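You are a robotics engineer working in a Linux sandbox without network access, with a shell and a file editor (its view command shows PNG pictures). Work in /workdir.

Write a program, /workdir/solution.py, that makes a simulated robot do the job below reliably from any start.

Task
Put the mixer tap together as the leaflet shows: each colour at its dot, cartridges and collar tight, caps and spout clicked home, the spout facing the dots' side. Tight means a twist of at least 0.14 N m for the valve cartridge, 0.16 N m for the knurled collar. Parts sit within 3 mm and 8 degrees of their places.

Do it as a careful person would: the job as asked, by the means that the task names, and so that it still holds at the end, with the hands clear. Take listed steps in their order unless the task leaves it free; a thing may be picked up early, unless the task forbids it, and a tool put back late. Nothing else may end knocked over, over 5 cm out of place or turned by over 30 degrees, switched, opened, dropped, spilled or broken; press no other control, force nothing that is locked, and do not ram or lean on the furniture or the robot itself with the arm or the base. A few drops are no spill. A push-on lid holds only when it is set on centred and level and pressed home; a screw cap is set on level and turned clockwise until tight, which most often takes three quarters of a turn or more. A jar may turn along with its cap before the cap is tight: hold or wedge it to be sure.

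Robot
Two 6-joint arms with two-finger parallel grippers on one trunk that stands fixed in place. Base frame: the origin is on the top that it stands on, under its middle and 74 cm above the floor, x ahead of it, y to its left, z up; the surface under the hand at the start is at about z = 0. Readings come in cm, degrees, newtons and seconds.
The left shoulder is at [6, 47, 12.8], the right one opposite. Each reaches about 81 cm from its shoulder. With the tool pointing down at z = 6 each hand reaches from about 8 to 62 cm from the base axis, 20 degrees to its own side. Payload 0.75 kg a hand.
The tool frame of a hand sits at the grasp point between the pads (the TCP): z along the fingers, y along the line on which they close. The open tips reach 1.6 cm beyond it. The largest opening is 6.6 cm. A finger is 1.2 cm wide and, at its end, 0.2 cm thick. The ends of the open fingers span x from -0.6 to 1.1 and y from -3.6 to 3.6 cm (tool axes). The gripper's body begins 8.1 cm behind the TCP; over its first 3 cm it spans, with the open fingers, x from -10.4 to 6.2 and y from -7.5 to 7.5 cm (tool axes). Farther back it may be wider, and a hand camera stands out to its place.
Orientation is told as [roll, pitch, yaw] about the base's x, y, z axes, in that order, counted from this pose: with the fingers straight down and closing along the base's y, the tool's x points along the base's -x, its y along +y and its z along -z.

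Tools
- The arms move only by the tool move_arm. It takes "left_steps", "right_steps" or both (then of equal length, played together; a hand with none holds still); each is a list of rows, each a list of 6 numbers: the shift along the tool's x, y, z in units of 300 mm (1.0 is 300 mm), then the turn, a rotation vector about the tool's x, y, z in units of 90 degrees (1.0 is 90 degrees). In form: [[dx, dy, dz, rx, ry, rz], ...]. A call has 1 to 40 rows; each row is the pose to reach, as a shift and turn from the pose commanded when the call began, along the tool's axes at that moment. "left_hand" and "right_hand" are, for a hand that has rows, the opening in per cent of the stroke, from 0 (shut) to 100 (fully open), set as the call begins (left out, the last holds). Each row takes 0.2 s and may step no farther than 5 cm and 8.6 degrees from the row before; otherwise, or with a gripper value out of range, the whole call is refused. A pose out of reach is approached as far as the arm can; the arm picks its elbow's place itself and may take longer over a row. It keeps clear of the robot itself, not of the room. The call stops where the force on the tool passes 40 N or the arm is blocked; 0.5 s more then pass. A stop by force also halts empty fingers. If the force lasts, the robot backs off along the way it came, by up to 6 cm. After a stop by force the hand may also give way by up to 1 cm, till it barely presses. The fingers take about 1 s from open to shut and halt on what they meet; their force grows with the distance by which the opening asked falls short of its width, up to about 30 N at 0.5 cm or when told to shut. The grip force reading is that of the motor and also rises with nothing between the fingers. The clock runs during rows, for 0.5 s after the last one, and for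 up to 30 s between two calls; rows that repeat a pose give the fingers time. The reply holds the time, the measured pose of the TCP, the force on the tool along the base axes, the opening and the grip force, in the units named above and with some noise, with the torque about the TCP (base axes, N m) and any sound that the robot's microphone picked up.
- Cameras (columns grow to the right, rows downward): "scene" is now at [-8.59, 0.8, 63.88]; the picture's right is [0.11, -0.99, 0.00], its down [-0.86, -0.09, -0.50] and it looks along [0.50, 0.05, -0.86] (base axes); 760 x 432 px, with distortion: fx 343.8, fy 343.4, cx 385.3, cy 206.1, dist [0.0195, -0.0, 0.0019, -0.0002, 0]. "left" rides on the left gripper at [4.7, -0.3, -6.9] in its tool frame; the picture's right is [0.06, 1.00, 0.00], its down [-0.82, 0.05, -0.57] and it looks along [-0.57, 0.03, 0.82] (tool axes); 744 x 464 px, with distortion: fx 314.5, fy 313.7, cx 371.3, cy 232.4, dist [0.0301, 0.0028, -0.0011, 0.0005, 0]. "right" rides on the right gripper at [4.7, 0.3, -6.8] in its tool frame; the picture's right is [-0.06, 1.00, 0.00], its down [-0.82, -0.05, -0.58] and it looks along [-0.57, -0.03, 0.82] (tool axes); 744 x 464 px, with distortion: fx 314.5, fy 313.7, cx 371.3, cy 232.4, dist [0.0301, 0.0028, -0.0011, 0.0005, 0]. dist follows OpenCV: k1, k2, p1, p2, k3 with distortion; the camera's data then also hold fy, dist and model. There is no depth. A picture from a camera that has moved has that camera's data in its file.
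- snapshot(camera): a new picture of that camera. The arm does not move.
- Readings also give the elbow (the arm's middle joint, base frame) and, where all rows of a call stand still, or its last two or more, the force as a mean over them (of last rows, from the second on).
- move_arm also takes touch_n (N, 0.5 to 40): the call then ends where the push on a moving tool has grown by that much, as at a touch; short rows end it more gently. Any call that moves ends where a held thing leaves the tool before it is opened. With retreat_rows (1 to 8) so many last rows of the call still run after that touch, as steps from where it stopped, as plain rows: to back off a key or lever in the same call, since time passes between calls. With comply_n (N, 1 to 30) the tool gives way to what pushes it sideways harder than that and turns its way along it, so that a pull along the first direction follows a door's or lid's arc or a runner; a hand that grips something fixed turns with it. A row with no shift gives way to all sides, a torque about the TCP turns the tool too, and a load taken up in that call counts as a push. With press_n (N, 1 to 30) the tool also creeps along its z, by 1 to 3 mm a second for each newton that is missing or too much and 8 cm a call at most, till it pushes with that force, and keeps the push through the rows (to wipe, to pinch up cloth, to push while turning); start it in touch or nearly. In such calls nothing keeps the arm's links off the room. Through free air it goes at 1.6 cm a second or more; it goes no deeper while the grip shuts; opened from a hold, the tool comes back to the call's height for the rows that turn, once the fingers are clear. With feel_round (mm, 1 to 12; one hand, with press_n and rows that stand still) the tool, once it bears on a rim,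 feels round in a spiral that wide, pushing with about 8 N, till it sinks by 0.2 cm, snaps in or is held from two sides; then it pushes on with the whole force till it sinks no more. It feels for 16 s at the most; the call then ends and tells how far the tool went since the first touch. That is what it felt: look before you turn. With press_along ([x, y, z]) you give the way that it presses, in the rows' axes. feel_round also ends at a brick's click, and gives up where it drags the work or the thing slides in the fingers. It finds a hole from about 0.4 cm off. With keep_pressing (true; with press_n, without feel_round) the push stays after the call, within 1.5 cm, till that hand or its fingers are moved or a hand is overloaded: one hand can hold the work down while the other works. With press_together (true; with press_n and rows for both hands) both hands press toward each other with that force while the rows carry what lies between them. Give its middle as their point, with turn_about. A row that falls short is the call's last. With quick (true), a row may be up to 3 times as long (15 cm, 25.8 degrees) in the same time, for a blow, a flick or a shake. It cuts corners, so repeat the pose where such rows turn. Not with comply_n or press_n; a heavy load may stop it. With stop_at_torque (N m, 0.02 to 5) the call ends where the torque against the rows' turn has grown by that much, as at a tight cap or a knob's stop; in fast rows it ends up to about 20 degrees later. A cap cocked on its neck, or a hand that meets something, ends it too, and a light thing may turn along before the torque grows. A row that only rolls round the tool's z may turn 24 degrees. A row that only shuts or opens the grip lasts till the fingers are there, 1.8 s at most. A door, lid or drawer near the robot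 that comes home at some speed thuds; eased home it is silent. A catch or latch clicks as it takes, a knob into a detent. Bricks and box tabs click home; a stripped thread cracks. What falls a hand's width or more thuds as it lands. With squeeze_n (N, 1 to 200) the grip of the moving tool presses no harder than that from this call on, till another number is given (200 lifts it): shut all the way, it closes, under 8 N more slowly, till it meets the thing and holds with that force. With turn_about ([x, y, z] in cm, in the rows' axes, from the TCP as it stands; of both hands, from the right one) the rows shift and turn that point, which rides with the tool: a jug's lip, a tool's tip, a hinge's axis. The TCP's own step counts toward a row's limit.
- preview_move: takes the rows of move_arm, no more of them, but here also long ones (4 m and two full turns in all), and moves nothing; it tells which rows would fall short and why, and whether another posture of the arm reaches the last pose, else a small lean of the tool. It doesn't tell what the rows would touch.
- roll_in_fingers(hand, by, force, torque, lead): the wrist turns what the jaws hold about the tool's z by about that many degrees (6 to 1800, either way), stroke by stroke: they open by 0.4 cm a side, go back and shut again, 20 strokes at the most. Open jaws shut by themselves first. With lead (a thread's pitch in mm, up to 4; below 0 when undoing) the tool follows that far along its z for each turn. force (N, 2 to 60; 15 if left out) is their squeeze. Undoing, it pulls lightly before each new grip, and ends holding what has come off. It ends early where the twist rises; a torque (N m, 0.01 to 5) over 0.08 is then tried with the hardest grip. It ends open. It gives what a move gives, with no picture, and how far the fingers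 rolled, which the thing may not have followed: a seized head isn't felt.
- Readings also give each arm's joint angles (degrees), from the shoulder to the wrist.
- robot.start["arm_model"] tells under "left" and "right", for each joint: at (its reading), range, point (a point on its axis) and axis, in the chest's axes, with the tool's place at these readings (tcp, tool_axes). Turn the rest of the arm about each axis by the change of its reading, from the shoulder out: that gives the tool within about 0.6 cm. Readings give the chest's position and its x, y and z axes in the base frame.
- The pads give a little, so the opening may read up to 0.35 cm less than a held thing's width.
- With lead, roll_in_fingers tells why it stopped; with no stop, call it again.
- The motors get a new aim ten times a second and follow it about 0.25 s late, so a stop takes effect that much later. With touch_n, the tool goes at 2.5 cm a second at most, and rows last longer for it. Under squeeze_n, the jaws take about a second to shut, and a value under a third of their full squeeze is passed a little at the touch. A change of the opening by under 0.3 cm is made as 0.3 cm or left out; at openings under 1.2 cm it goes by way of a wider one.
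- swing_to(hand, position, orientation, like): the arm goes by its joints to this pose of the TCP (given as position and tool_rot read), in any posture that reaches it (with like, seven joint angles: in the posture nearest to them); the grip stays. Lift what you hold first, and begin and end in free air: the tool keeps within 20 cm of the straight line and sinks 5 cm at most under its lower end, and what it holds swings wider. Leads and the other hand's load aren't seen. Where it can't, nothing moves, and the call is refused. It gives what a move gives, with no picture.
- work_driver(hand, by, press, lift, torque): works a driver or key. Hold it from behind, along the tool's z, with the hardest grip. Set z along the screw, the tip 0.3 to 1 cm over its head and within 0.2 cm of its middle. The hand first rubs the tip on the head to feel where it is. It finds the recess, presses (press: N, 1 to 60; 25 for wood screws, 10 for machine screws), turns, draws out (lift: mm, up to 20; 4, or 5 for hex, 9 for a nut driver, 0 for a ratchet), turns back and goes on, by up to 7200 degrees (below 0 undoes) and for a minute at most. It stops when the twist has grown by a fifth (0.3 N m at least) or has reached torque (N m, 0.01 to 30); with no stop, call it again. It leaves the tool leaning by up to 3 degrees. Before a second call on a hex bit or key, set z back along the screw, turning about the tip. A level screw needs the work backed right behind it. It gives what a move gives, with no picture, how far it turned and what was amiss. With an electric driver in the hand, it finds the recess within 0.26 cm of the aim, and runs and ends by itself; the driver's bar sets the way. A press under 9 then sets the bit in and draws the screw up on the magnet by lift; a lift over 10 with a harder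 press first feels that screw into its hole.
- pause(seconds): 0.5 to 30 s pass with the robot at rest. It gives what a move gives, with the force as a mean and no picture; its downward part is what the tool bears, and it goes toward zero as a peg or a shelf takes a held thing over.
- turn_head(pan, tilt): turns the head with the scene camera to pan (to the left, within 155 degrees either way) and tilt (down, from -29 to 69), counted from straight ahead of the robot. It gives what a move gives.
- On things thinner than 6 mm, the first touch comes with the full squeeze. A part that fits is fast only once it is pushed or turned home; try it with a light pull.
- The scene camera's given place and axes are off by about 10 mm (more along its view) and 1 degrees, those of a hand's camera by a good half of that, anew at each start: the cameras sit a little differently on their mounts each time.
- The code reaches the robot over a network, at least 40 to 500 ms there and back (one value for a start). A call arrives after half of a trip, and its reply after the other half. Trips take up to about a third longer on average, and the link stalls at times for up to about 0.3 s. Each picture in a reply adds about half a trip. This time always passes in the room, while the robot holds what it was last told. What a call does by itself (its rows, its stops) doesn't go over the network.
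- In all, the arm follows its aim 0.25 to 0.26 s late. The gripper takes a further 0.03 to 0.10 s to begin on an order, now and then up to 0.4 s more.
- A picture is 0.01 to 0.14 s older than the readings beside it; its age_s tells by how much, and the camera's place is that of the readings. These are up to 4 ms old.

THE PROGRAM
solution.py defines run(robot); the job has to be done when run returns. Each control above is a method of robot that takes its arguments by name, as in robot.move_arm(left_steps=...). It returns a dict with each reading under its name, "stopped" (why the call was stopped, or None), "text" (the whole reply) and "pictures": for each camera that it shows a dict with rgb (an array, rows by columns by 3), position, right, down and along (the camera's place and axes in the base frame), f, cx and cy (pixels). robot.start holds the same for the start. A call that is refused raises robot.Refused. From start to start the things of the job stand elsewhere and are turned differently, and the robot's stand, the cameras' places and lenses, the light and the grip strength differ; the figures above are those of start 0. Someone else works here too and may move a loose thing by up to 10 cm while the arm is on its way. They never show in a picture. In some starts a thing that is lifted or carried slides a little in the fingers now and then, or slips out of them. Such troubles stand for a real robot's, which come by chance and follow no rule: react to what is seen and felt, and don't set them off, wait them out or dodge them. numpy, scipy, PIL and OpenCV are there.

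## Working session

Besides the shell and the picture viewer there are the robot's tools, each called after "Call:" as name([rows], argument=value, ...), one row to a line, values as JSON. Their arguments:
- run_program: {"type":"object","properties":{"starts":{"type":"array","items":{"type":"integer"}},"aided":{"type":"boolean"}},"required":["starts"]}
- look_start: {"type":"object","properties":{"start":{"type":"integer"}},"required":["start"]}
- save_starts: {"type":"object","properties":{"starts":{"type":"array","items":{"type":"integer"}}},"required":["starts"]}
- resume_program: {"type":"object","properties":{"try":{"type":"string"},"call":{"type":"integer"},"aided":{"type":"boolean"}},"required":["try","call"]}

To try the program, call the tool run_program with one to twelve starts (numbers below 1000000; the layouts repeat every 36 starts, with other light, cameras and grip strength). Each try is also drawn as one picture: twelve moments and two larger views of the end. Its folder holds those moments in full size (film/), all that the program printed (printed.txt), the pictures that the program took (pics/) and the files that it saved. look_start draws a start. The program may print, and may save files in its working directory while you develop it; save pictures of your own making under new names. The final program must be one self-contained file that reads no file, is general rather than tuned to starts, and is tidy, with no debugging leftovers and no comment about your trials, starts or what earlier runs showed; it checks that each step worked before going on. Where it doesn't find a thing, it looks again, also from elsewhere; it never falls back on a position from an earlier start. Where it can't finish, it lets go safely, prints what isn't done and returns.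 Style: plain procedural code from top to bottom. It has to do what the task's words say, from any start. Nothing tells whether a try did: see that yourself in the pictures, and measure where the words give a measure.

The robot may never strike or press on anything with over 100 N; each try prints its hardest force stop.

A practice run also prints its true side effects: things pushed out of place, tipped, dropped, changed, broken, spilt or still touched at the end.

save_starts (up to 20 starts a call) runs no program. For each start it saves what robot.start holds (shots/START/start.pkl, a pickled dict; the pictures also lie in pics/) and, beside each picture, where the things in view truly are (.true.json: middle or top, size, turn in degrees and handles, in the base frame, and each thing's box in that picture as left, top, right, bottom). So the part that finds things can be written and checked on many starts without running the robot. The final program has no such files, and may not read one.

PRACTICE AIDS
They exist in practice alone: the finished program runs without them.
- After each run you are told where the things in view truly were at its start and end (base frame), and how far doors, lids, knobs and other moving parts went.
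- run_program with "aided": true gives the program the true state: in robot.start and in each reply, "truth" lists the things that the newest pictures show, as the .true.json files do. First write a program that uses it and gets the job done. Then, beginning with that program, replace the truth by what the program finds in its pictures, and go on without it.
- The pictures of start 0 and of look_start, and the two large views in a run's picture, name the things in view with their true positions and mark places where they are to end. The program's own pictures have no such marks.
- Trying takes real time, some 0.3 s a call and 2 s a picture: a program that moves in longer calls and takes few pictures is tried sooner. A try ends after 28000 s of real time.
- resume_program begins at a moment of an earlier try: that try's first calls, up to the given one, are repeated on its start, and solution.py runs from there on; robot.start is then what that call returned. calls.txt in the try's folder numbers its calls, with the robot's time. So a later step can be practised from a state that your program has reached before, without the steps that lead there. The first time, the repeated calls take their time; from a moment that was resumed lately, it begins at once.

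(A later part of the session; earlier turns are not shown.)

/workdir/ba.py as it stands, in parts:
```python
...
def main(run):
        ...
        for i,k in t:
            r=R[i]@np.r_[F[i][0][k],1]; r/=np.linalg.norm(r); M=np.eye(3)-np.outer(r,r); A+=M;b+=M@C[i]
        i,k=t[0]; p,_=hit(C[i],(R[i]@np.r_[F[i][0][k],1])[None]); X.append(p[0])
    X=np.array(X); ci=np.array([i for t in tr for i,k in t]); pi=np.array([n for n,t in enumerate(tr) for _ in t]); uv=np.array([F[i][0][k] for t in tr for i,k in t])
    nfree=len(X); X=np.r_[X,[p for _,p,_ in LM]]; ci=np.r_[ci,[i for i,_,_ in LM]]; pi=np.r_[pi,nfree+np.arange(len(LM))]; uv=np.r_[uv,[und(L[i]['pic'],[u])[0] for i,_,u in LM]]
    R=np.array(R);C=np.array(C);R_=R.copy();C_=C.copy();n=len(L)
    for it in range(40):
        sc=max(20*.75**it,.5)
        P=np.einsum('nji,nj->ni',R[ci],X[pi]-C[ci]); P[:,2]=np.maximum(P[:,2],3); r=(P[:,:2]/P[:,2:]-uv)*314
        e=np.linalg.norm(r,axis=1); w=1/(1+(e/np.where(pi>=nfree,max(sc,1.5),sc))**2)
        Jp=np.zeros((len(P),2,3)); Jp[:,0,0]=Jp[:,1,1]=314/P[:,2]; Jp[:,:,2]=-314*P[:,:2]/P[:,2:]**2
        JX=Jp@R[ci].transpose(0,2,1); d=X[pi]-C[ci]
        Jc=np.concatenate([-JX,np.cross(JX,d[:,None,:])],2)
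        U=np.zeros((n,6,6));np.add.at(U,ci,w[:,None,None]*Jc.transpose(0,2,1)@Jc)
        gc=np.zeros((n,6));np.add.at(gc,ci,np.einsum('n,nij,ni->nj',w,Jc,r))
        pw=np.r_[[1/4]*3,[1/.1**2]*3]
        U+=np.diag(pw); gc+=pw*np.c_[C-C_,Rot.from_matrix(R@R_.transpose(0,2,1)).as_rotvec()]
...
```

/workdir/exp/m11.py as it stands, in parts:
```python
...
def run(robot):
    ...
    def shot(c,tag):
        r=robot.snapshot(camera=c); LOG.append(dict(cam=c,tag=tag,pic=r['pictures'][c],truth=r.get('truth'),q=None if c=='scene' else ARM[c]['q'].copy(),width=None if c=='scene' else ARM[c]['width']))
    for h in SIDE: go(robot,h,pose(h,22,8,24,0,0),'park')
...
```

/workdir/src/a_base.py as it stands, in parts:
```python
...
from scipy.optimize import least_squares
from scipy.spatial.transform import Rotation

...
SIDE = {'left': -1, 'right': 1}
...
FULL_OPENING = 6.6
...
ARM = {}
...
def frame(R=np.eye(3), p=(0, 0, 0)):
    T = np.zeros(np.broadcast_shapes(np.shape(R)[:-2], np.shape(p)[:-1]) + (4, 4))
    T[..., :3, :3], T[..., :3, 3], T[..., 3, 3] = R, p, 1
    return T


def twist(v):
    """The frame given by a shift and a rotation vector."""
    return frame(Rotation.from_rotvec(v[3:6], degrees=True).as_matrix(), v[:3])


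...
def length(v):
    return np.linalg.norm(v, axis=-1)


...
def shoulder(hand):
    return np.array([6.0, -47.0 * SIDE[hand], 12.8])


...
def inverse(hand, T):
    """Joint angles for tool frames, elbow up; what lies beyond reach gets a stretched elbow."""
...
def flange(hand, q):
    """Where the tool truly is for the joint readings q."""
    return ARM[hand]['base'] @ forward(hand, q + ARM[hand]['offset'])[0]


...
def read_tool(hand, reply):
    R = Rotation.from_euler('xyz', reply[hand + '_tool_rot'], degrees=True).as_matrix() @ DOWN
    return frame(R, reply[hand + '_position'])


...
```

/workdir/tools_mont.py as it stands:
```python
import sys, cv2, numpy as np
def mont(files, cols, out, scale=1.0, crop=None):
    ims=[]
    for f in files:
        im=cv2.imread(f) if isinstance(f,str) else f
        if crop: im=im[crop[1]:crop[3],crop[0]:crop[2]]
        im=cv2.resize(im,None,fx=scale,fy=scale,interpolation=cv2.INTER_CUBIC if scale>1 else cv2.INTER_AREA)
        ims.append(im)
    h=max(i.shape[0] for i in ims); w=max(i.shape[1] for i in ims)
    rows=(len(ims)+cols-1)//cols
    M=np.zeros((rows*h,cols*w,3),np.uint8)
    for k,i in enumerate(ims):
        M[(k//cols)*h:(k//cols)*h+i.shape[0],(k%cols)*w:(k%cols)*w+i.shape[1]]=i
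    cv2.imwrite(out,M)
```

```bash
cd /workdir
cat > src/b_calib.py <<'E'


# ---------------------------------------------------------------- cameras

FINGER_EDGES = np.array([[[0.87, 0.155, 1.67], [1.52, 1.62, -1.6]],
                         [[0.87, -0.01, 1.67], [-0.12, -0.015, 1.66]],
                         [[-0.12, -0.015, 1.66], [-1.32, 0.32, -1.6]]])


def stated_pose(picture):
    U, _, V = np.linalg.svd(np.array([picture['right'], picture['down'], picture['along']]).T)
    return frame(U @ V, picture['position'])


def view_of(camera, picture):
    """A picture together with its lens and the place that it was taken from."""
    view = {'camera': camera, 'rgb': np.ascontiguousarray(picture['rgb']), 'T': stated_pose(picture),
            'focal': np.array([picture['f'], picture.get('fy', picture['f'])]),
            'centre': np.array([picture['cx'], picture['cy']]), 'dist': np.array(picture.get('dist', [0] * 5), float)}
    if camera in ARM:
        arm = ARM[camera]
        view['q'] = inverse(camera, view['T'] @ np.linalg.inv(arm['stated mount']))
        view['width'] = arm['width']
        view['T'] = flange(camera, view['q']) @ arm['mount']
    return view


def look(robot, camera):
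    view = view_of(camera, robot.snapshot(camera=camera)['pictures'][camera])
    if camera in ARM:
        ARM[camera]['q'] = view['q']
    return view


def project(view, points, T=None):
    T = view['T'] if T is None else T
    P = (points - T[:3, 3]) @ T[:3, :3]
    u = np.clip(P[..., :2] / np.maximum(P[..., 2:], 0.1), -3, 3)
    k1, k2, p1, p2 = view['dist'][:4]
    r = (u ** 2).sum(-1, keepdims=True)
    u = u * (1 + k1 * r + k2 * r * r + 2 * (u * [p2, p1]).sum(-1, keepdims=True)) + r * [p2, p1]
    return u * view['focal'] + view['centre']


def undistort(view, pixels):
    K = np.c_[np.r_[np.diag(view['focal']), [[0, 0]]], np.r_[view['centre'], 1]]
    return cv2.undistortPoints(np.array(pixels, float).reshape(-1, 1, 2), K, view['dist']).reshape(-1, 2)


def sample(image, pixels):
    flat = pixels.reshape(-1, 2).astype(np.float32)
    grid = np.resize(flat, (len(flat) // 1024 + 1, 1024, 2))
    values = cv2.remap(image, grid, None, cv2.INTER_LINEAR, borderMode=cv2.BORDER_CONSTANT)
    return values.reshape((-1,) + image.shape[2:])[:len(flat)].reshape(pixels.shape[:-1] + image.shape[2:])


def finger_edges(width, shares):
    """Points on the edges of both fingers that a hand camera sees in outline: finger, edge, point, xyz."""
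    points = FINGER_EDGES[:, None, 0] + np.array(shares)[:, None] * (FINGER_EDGES[:, None, 1] - FINGER_EDGES[:, None, 0])
    return np.array([(points + [0, width / 2, 0]) * [1, side, 1] for side in (-1, 1)])


def clear_pixels(view, margin=4):
    """1 where the picture shows something other than the camera's own fingers."""
    mask = np.ones(view['rgb'].shape[:2], np.uint8)
    if view['camera'] in ARM:
        for outer, _, inner in project(view, finger_edges(view['width'], [0, 1]), ARM[view['camera']]['mount']):
            beyond = [edge[0] + 1500 * (edge[1] - edge[0]) / length(edge[1] - edge[0]) for edge in (inner, outer)]
            cv2.fillPoly(mask, [np.array([outer[0], inner[0]] + beyond, np.int32)], 0)
    return cv2.erode(mask, np.ones((2 * margin + 1, 2 * margin + 1), np.uint8))


def sight_fingers(hand, views):
    """Find how the camera sits on the hand from the open fingers' outline. Returns the misfit as a function."""
    view, stated = views[0], ARM[hand]['stated mount']
    mean = np.mean([np.log(v['rgb'].mean(2) + 20) for v in views], 0).astype(np.float32)
    shares = np.linspace(0.1, 0.9, 14)
    points = finger_edges(FULL_OPENING, shares)
    along = project(view, finger_edges(FULL_OPENING, shares + 0.01), stated) - project(view, points, stated)
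    outward = along[..., ::-1] * [1, -1] / length(along)[..., None] * np.outer([1, -1], [-1, 1, 1])[..., None, None]
    points, outward = points.reshape(-1, 3), outward.reshape(-1, 2)
    shifts = np.stack(np.meshgrid(*[np.arange(-1.6, 1.61, 0.1)] * 2, np.arange(-3.6, 3.61, 0.3)), -1).reshape(-1, 3)
    shifts = shifts @ stated[:3, :3].T
    pixels = project(view, points - shifts[:, None], stated)
    soft = cv2.GaussianBlur(mean, (0, 0), 3)
    contrast = np.minimum(sample(soft, pixels - 5 * outward), sample(soft, pixels + 5 * outward)) > 0
    contrast = contrast * np.clip(sample(soft, pixels + 5 * outward) - sample(soft, pixels - 5 * outward), -1, 1)
    x = np.r_[shifts[contrast.sum(1).argmax()], 0, 0, 0]
    soft = np.exp(cv2.GaussianBlur(mean, (0, 0), 1))
    for reach in (12, 6, 3):
        pixels, steps = project(view, points, stated_with(hand, x)), np.arange(-reach, reach + 0.01, 0.1)
        rise = cv2.GaussianBlur(np.gradient(sample(soft, pixels[:, None] + steps[:, None] * outward[:, None]), axis=1), (0, 0), 5, sigmaY=0.01)
        edge = pixels + steps[rise.argmax(1), None] * outward

        def misfit(x, edge=edge):
            return ((project(view, points, stated_with(hand, x)) - edge) * outward).sum(1)
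        x = least_squares(lambda x: np.r_[misfit(x), x / [3, 3, 3, 1, 1, 1]], x, loss='cauchy', f_scale=reach / 6).x
    ARM[hand]['mount'] = stated_with(hand, x)
    good = np.abs(misfit(x)) < 0.8
    return x, lambda x: misfit(x)[good]


def stated_with(hand, x):
    stated = ARM[hand]['stated mount']
    return frame(twist(x)[:3, :3] @ stated[:3, :3], stated[:3, 3] + x[:3])


def rays(view, directions):
    d = np.c_[directions, np.ones(len(directions))] @ view['T'][:3, :3].T
    return d / length(d)[:, None]


def on_table(view, directions):
    d = rays(view, directions)
    return view['T'][:3, 3] + d * (view['T'][2, 3] / np.maximum(-d[:, 2:], 0.15))


def match_features(views):
    """Features seen in three views or more: for each sighting its view, its feature and its direction."""
    sift, spots, looks = cv2.SIFT_create(1800, contrastThreshold=0.008, edgeThreshold=8, enable_precise_upscale=True), [], []
    for view in views:
        keys, words = sift.detectAndCompute(cv2.cvtColor(view['rgb'], cv2.COLOR_RGB2GRAY), clear_pixels(view, 9))
        spots.append(undistort(view, [key.pt for key in keys]))
        looks.append(np.sqrt(words / np.maximum(words.sum(1, keepdims=True), 1)))
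    first, links = np.cumsum([0] + [len(s) for s in spots]), []
    for i in range(len(views)):
        for j in range(i):
            alike = looks[i] @ looks[j].T
            a, b = np.arange(len(alike)), alike.argmax(1)
            best, mutual = alike[a, b], alike.max(0)[b]
            alike[a, b] = 0
            keep = (best >= mutual) & (1 - best < 0.52 * (1 - alike.max(1)))
            a, b = a[keep], b[keep]
            if len(a) >= 15:
                fits = cv2.findEssentialMat(spots[i][a], spots[j][b], np.eye(3), cv2.RANSAC, 0.999, 1 / 314, 300)[1]
                if fits is not None and fits.sum() >= 15:
                    links.append(np.c_[first[i] + a, first[j] + b][fits[:, 0] > 0])
    links = np.concatenate(links)
    feature = connected_components(coo_matrix((np.ones(len(links)), links.T), (first[-1],) * 2), directed=False)[1]
    seen_in = np.repeat(np.arange(len(views)), np.diff(first))
    sightings = np.bincount(feature)
    distinct = np.bincount(np.unique(np.c_[feature, seen_in], axis=0)[:, 0])
    keep = ((sightings >= 3) & (sightings == distinct))[feature]
    return seen_in[keep], np.unique(feature[keep], return_inverse=True)[1], np.concatenate(spots)[keep]


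def camera_poses(views, x):
    """Apply the corrections x: 18 numbers an arm (base, joints, camera mount), then 6 for the scene camera."""
    for hand, part in zip(SIDE, x[:36].reshape(2, 18)):
        ARM[hand].update(base=frame(p=shoulder(hand)) @ twist(part[:6]) @ frame(p=-shoulder(hand)),
                         offset=part[6:12], mount=stated_with(hand, part[12:]))
    return np.array([flange(v['camera'], v['q']) @ ARM[v['camera']]['mount'] if 'q' in v
                     else v['stated'] @ twist(x[36:]) for v in views])


def calibrate(views):
    """Bundle adjustment of both arms' errors against the features in the views. Returns the features' places."""
    x, fingers = np.zeros(42), {}
    for k, hand in enumerate(SIDE):
        x[18 * k + 12:18 * k + 18], fingers[hand] = sight_fingers(hand, [v for v in views if v['camera'] == hand])
    for view in views:
        view['stated'] = view['T']
    seen_in, feature, directions = match_features(views)
    spread = np.r_[np.tile([.3, .3, .5, .5, .5, .5, .01, 1, 1, 3, 2, 4, 3, 3, 3, .7, .7, .7], 2), 1, 1, 2, 1, 1, 1]

    def prior(x):
        return np.r_[x / spread, fingers['left'](x[12:18]) / 0.4, fingers['right'](x[30:36]) / 0.4]
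    count, points = feature.max() + 1, np.zeros((feature.max() + 1, 3))
    for k, view in enumerate(views):
        points[feature[seen_in == k]] = on_table(view, directions[seen_in == k])
    for step in range(36):
        scale, nudges = max(30 * 0.8 ** step, 0.5), x + np.eye(len(x)) * 1e-4
        moved = np.array([camera_poses(views, nudge) for nudge in nudges])
        T = camera_poses(views, x)
        turns = Rotation.from_matrix((moved[..., :3, :3] @ np.swapaxes(T[:, :3, :3], 1, 2)).reshape(-1, 3, 3)).as_rotvec()
        motion = np.concatenate([moved[..., :3, 3] - T[:, :3, 3], turns.reshape(len(x), -1, 3)], -1).transpose(1, 2, 0) / 1e-4
        R, sight = T[seen_in, :3, :3], points[feature] - T[seen_in, :3, 3]
        P = np.einsum('nji,nj->ni', R, sight)
        depth = np.maximum(P[:, 2:], 3)
        miss = 314 * (P[:, :2] / depth - directions)
        weight = 2.5 / np.sqrt(1 + (length(miss) / scale) ** 2)
        by_point = np.concatenate([np.broadcast_to(np.eye(2), (len(P), 2, 2)), -(P[:, :2] / depth)[..., None]], 2)
        by_point = by_point * (314 * weight / depth[:, 0])[:, None, None] @ np.swapaxes(R, 1, 2)
        by_x = np.concatenate([-by_point, np.cross(by_point, sight[:, None])], 2) @ motion[seen_in]
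        miss = miss * weight[:, None]
        gather = coo_matrix((np.ones(len(P)), (feature, np.arange(len(P))))).tocsr()
        V, W, g = [(gather @ (np.swapaxes(by_point, 1, 2) @ M).reshape(len(P), -1)).reshape(count, 3, -1)
                   for M in (by_point, by_x, miss[..., None])]
        flat = 1 / (0.2 * scale) ** 2 / (1 + (points[:, 2] / (0.2 * scale)) ** 2) ** 2
        V[:, 2, 2] += flat
        g[:, 2, 0] += flat * points[:, 2]
        V = np.linalg.inv(V + 0.02 * np.eye(3))
        A = np.r_[by_x.reshape(-1, len(x)), np.array([prior(nudge) - prior(x) for nudge in nudges]).T / 1e-4]
        Y, W = (V @ W).reshape(-1, len(x)), W.reshape(-1, len(x))
        change = np.linalg.solve(A.T @ A - W.T @ Y, Y.T @ g.ravel() - A.T @ np.r_[miss.ravel(), prior(x)])
        points -= np.clip((V @ g)[..., 0] + (Y @ change).reshape(-1, 3), -8, 8)
        x = x + change
    for view, T in zip(views, camera_poses(views, x)):
        view['T'] = T
    error = length(miss) / weight
    DEBUG.update(x=x, error=error, seen_in=seen_in, feature=feature, fingers=fingers, points=points)
    return points[(gather @ (error > 1.5) == 0) & (np.trace(V, axis1=1, axis2=2) < 0.5)]
E
sed -i 's/^from scipy.spatial.transform import Rotation/from scipy.sparse import coo_matrix\nfrom scipy.sparse.csgraph import connected_components\nfrom scipy.spatial.transform import Rotation/' src/a_base.py
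cat > dev.py <<'E'
import pickle,sys,time,glob
for f in sorted(glob.glob('/workdir/src/[a-y]_*.py')): exec(compile(open(f).read(),f,'exec'))
from tools_mont import mont
np.set_printoptions(precision=2,suppress=True,linewidth=220)
DEBUG={}
def setup(start):
    for h in SIDE:
        T=read_tool(h,start); M=np.linalg.inv(T)@stated_pose(start['pictures'][h])
        ARM[h]={'base':np.eye(4),'offset':np.zeros(6),'tips':frame(p=[.38,0,1.6]),'stated mount':M,'mount':M,'width':6.6}
def load(s,tags='p'):
    D=pickle.load(open(f'runs/025_start{s}/log.pkl','rb')); setup(D['start'])
    return D,[view_of(l['cam'],l['pic']) for l in D['log'] if l['tag'] in tags]
E
cat > t1.py <<'E'
from dev import *
for s in (0,10,13,16):
  for tags in ('p','pt'):
    D,V=load(s,tags); t=time.time(); P=calibrate(V); x=DEBUG['x']; e=DEBUG['error']
    print(s,tags,len(V),len(P),'%.0fs'%(time.time()-t),'med',np.median(e).round(2),'fing',[(len(r),r.std().round(2)) for r in(DEBUG['fingers']['left'](x[12:18]),DEBUG['fingers']['right'](x[30:36]))])
    print(x[:18]);print(x[18:36]); print(np.array([np.median(e[DEBUG['seen_in']==k]) if (DEBUG['seen_in']==k).any() else -1 for k in range(len(V))]).round(1))
E
python t1.py 2>&1 | sed 's/np.float64//g'
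```

```text
0 p 24 239 9s med 0.22 fing [(84, (0.16)), (83, (0.15))]
[ 0.08  0.08 -0.16 -0.    0.06  0.68 -0.   -0.37 -0.24  2.57  0.01 -1.91  0.15  0.91 -0.29  0.2  -0.57  0.42]
[-0.06 -0.09  0.   -0.06  0.23 -0.16 -0.   -0.36 -0.15 -0.14  0.01  0.66 -0.94  0.34  1.78 -0.1   0.23  0.11]
[ 0.2  0.2  0.3  0.3  0.2  1.   0.1  0.2  0.2  0.2  1.   0.3  0.2 -1.   0.3  0.3  0.2  0.2  0.  -1.  -1.   0.8  0.2  0.3]
0 pt 60 771 26s med 0.28 fing [(84, (0.22)), (83, (0.16))]
[ 0.07  0.13  0.01 -0.07  0.4   0.65 -0.   -0.35 -0.18  2.55 -0.09 -1.93  0.14  0.92 -0.28  0.25 -0.55  0.42]
[-0.08 -0.11  0.11 -0.    0.17 -0.17 -0.   -0.14 -0.07 -0.09 -0.11  0.61 -0.95  0.34  1.78 -0.08  0.31  0.12]
[ 0.2  0.3  0.3  0.4  0.3  0.4  0.3  0.2  0.3  0.3  0.7  0.4  0.3  0.4  0.4  0.5  0.3  0.1  0.3  0.4 -1.  -1.   0.3  0.6  0.4  0.3  0.6  0.5  0.3  0.4  0.3  0.1  0.3  0.2  0.3  0.2  0.2 -1.  -1.   0.2  0.2  0.4  0.2
  0.2  0.3  0.2  0.2  0.3  0.2  0.4  0.3  0.2  0.2  0.2  0.2 -1.   0.5  0.2  1.8  0.2]
10 p 24 224 8s med 0.22 fing [(84, (0.16)), (84, (0.15))]
[ 0.05  0.32  0.08 -0.38 -0.19  0.61 -0.    0.13  0.37  3.   -0.55 -0.57  0.12 -0.38  0.4   0.22  0.24  0.29]
[ 0.01 -0.35 -0.04  0.13 -0.02 -0.6  -0.    0.03 -0.2   1.29  1.8  -2.92  0.13 -0.38 -0.69  0.36 -0.41  0.01]
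[ 0.2  0.5  0.3  0.3  0.2  0.1  0.2  0.2  0.2  0.5  0.9  0.2  0.5  0.4  0.3  0.2  0.2  0.2  0.2  0.3 -1.   0.3  0.2  0.5]
10 pt 60 653 26s med 0.28 fing [(84, (0.2)), (84, (0.18))]
[ 0.07  0.35  0.1  -0.34 -0.13  0.63 -0.    0.02  0.47  3.02 -0.59 -0.66  0.13 -0.38  0.4   0.25  0.22  0.27]
[-0.03 -0.36  0.11  0.15  0.04 -0.55 -0.    0.05 -0.15  1.26  1.7  -2.83  0.12 -0.39 -0.7   0.29 -0.32 -0.02]
[ 0.2  0.7  0.4  0.4  0.3  0.4  0.3  0.2  0.2  0.5  0.8  0.2  0.5  0.2  0.4  0.5  0.4  1.5  0.3  0.3  0.4  0.3  0.3  0.4 -1.   0.3  0.4  0.3  0.2  0.3  0.2  0.3  0.3  0.3  0.3  0.2  0.2  0.2 -1.   0.3  0.2  0.3  0.3
  0.5  0.3  0.2  0.2  0.3  0.2  0.2  0.3  0.4  0.2  0.4  0.2  0.5  0.4  0.3 -1.   0.2]
13 p 24 261 8s med 0.23 fing [(84, (0.18)), (79, (0.17))]
[ 0.05  0.09 -0.28  0.15  0.38  0.64 -0.   -0.93  0.45  0.44  1.73  0.42  0.23 -0.12 -0.19 -0.02 -0.27 -0.25]
[-0.02 -0.08  0.04  0.16 -0.2  -0.45 -0.   -0.02  0.28  2.09  0.21  1.53 -1.5   0.14  0.92  0.47  0.72  0.15]
[ 0.2  2.   0.2  0.4  0.3  0.5  0.3  0.3  0.2  0.3  2.9  0.2  0.4  0.3  0.2  0.4  0.2  0.2  0.2 -1.  -1.   0.2  0.2 -1. ]
13 pt 60 716 27s med 0.3 fing [(84, (0.18)), (83, (0.18))]
[ 0.09  0.14 -0.18  0.03  0.46  0.54 -0.   -0.74  0.27  0.41  1.79  0.52  0.22 -0.12 -0.19  0.03 -0.19 -0.25]
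[ 0.01 -0.09 -0.    0.06 -0.02 -0.41 -0.   -0.12 -0.02  2.09  0.54  1.56 -1.49  0.14  0.93  0.49  0.64  0.16]
[ 0.2  0.7  0.3  0.6  0.4  0.3  0.4  0.3  0.3  0.5  0.3  0.4  0.5  0.2  0.3  0.3  0.3 -1.   0.2  0.4 -1.   0.7  0.4  0.4  0.6  0.5  0.7  0.8  0.2  0.3  1.   0.4  0.3  0.4  0.3  0.4  0.3 -1.  -1.   0.3  0.2  0.4  0.2
  0.4  0.3  0.3  0.2  0.4  0.4  0.3  0.4  0.3  0.3  0.5  0.3  0.9  0.3  0.3  1.3  0.2]
16 p 24 223 12s med 0.22 fing [(84, (0.15)), (84, (0.13))]
[ 0.31 -0.01 -0.06 -0.1  -0.23  0.58 -0.    0.06 -0.12  3.2  -0.32  0.44  0.05  0.41 -0.69 -0.14  0.41 -0.03]
[-0.24  0.04  0.1  -0.21 -0.2   0.96  0.   -0.07  0.49 -4.7   0.09 -1.55  0.72 -0.13 -1.35 -0.62 -0.09 -0.02]
[ 0.2  0.3  0.3  0.2  0.3  0.3  0.2  0.3  0.2  0.3  0.3  0.2  1.6 -1.   0.3  0.4  0.3  0.2  0.2 -1.  -1.   0.2  0.2  0.3]
16 pt 60 666 34s med 0.29 fing [(84, (0.19)), (84, (0.17))]
[ 0.32 -0.04 -0.19 -0.54  0.07  0.52 -0.    0.12 -0.07  3.22 -0.34  0.44  0.05  0.4  -0.7  -0.18  0.41 -0.06]
[-0.23  0.06  0.27 -0.55  0.02  0.93  0.   -0.13  0.24 -4.68  0.5  -1.59  0.73 -0.13 -1.34 -0.66 -0.15 -0.01]
[ 0.2  0.5  0.3  0.4  0.4  0.6  0.4  0.3  0.2  0.2  0.8  0.3  0.4  0.3  0.3  0.3  0.6  0.1  0.3  0.4 -1.   0.2  0.5  0.4 -1.   0.3  0.4  0.3  0.2  0.3  0.3  0.2  0.4  0.4  0.3  0.3  0.2  0.2  0.2  0.2  0.2  1.   0.2
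  0.3  0.3  0.3  0.3  0.4  0.4  0.5  0.6  0.3  0.3  0.2  0.3  0.3  0.5  0.3  2.   0.2]
```

```bash
cd /workdir; cat > t1.py <<'E'
from dev import *
for s in (0,10,13,16):
    D,V=load(s,'p'); P=calibrate(V); A=[view_of(l['cam'],l['pic']) for l in D['log'] if l['tag']=='t']
    print(len(DEBUG['points']),np.bincount(DEBUG['seen_in']))
    pickle.dump((ARM,V,A,P,DEBUG['points'],D['start']['truth']),open(f'tmp/c{s}.pkl','wb'))
    if s==13: mont([v['rgb'][:,:,::-1]*(.5+.5*clear_pixels(v))[...,None] for v in V],5,'tmp/m.png',.5)
E
python t1.py 2>&1 | sed 's/np.float64//g'
```

```text
305 [ 96  44  49  41  69   3  18  89  69  29  15  28  18   0 110  39 145  91  15   0   0  30 167   5]
297 [123  27  69  61  74   1  33 108 109  14   9  49  14   8  51  26  80  25  22   8   0  45 128  10]
353 [ 96   8  86  67  38   8   9  78 163  11   4  54   7  27  97  30 137  66  78   0   0 143 188]
277 [123  37  34  26  75   8  28 112  89  15   7  34   7   0  54   6 123  57  10   0   0  64 170  10]
```

View /workdir/tmp/m.png

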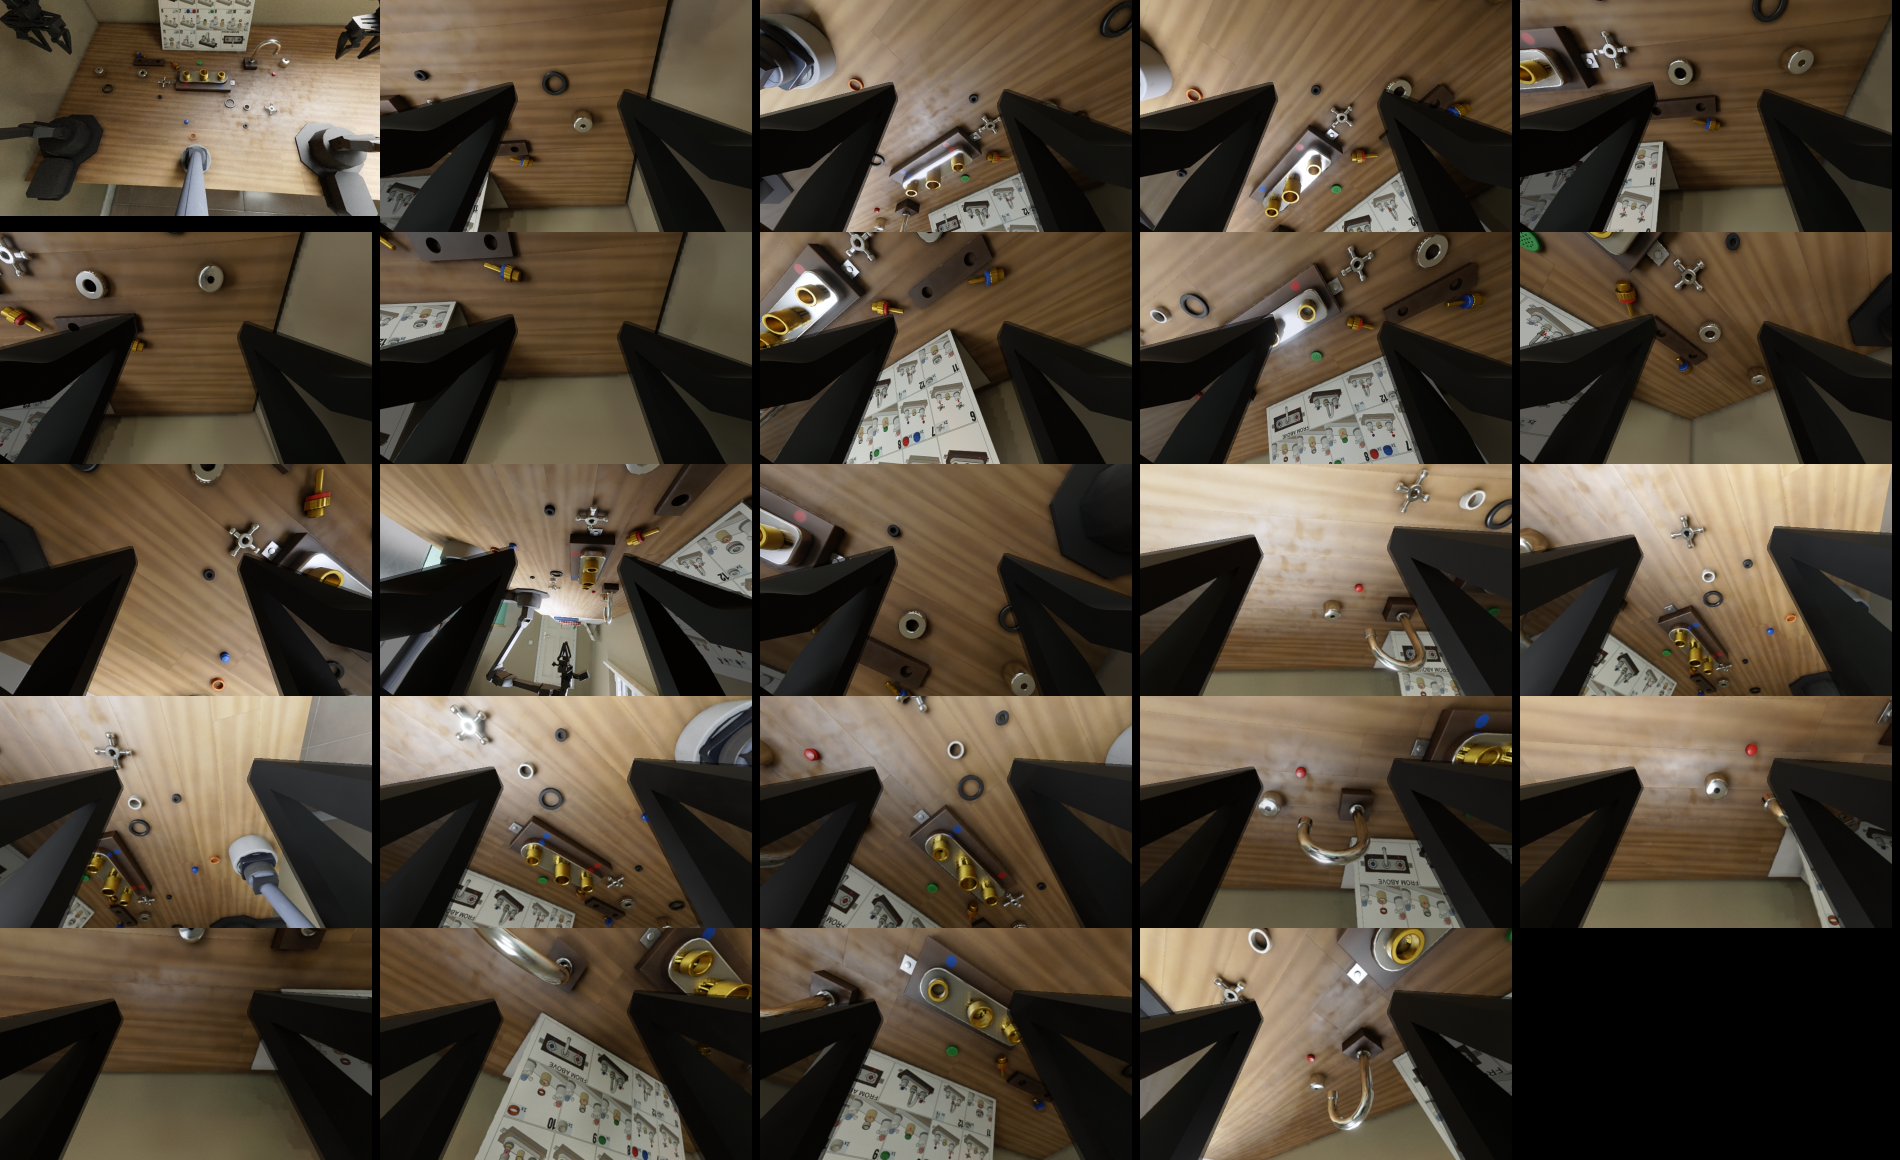

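```bash
cd /workdir; cat > t2.py <<'E'
from dev import *
ims=[]
for s in (0,13):
    A_,V,A,P,PP,truth=pickle.load(open(f'tmp/c{s}.pkl','rb')); ARM.update(A_)
    X,Y=np.meshgrid(np.arange(75,-10,-.2),np.arange(72,-58,-.2),indexing='ij'); G=np.stack([X,Y,X*0+.6],-1)
    S=[];Wt=[]
    for v in V:
        px=project(v,G); m=sample(clear_pixels(v),px)>0; d=G-v['T'][:3,3]; w=m*(d[...,2]/length(d))**2*(-d[...,2]/length(d)>.55)
        S.append(sample(v['rgb'],px)); Wt.append(w)
    S=np.array(S,np.float32);Wt=np.array(Wt); S[Wt==0]=np.nan
    M=np.nan_to_num(np.nanmedian(S,0)).astype(np.uint8)[:,:,::-1].copy()
    for p in P: cv2.circle(M,(int((72-p[1])*5),int((75-p[0])*5)),1,(0,0,255) if p[2]>1 else (0,255,0),-1)
    ims+=[M,cv2.applyColorMap(((Wt>0).sum(0)*25).clip(0,255).astype(np.uint8),cv2.COLORMAP_JET)]
mont(ims,2,'tmp/m.png',1.3)
E
python t2.py 2>&1 | grep -v Warn
```

```text
  M=np.nan_to_num(np.nanmedian(S,0)).astype(np.uint8)[:,:,::-1].copy()
```

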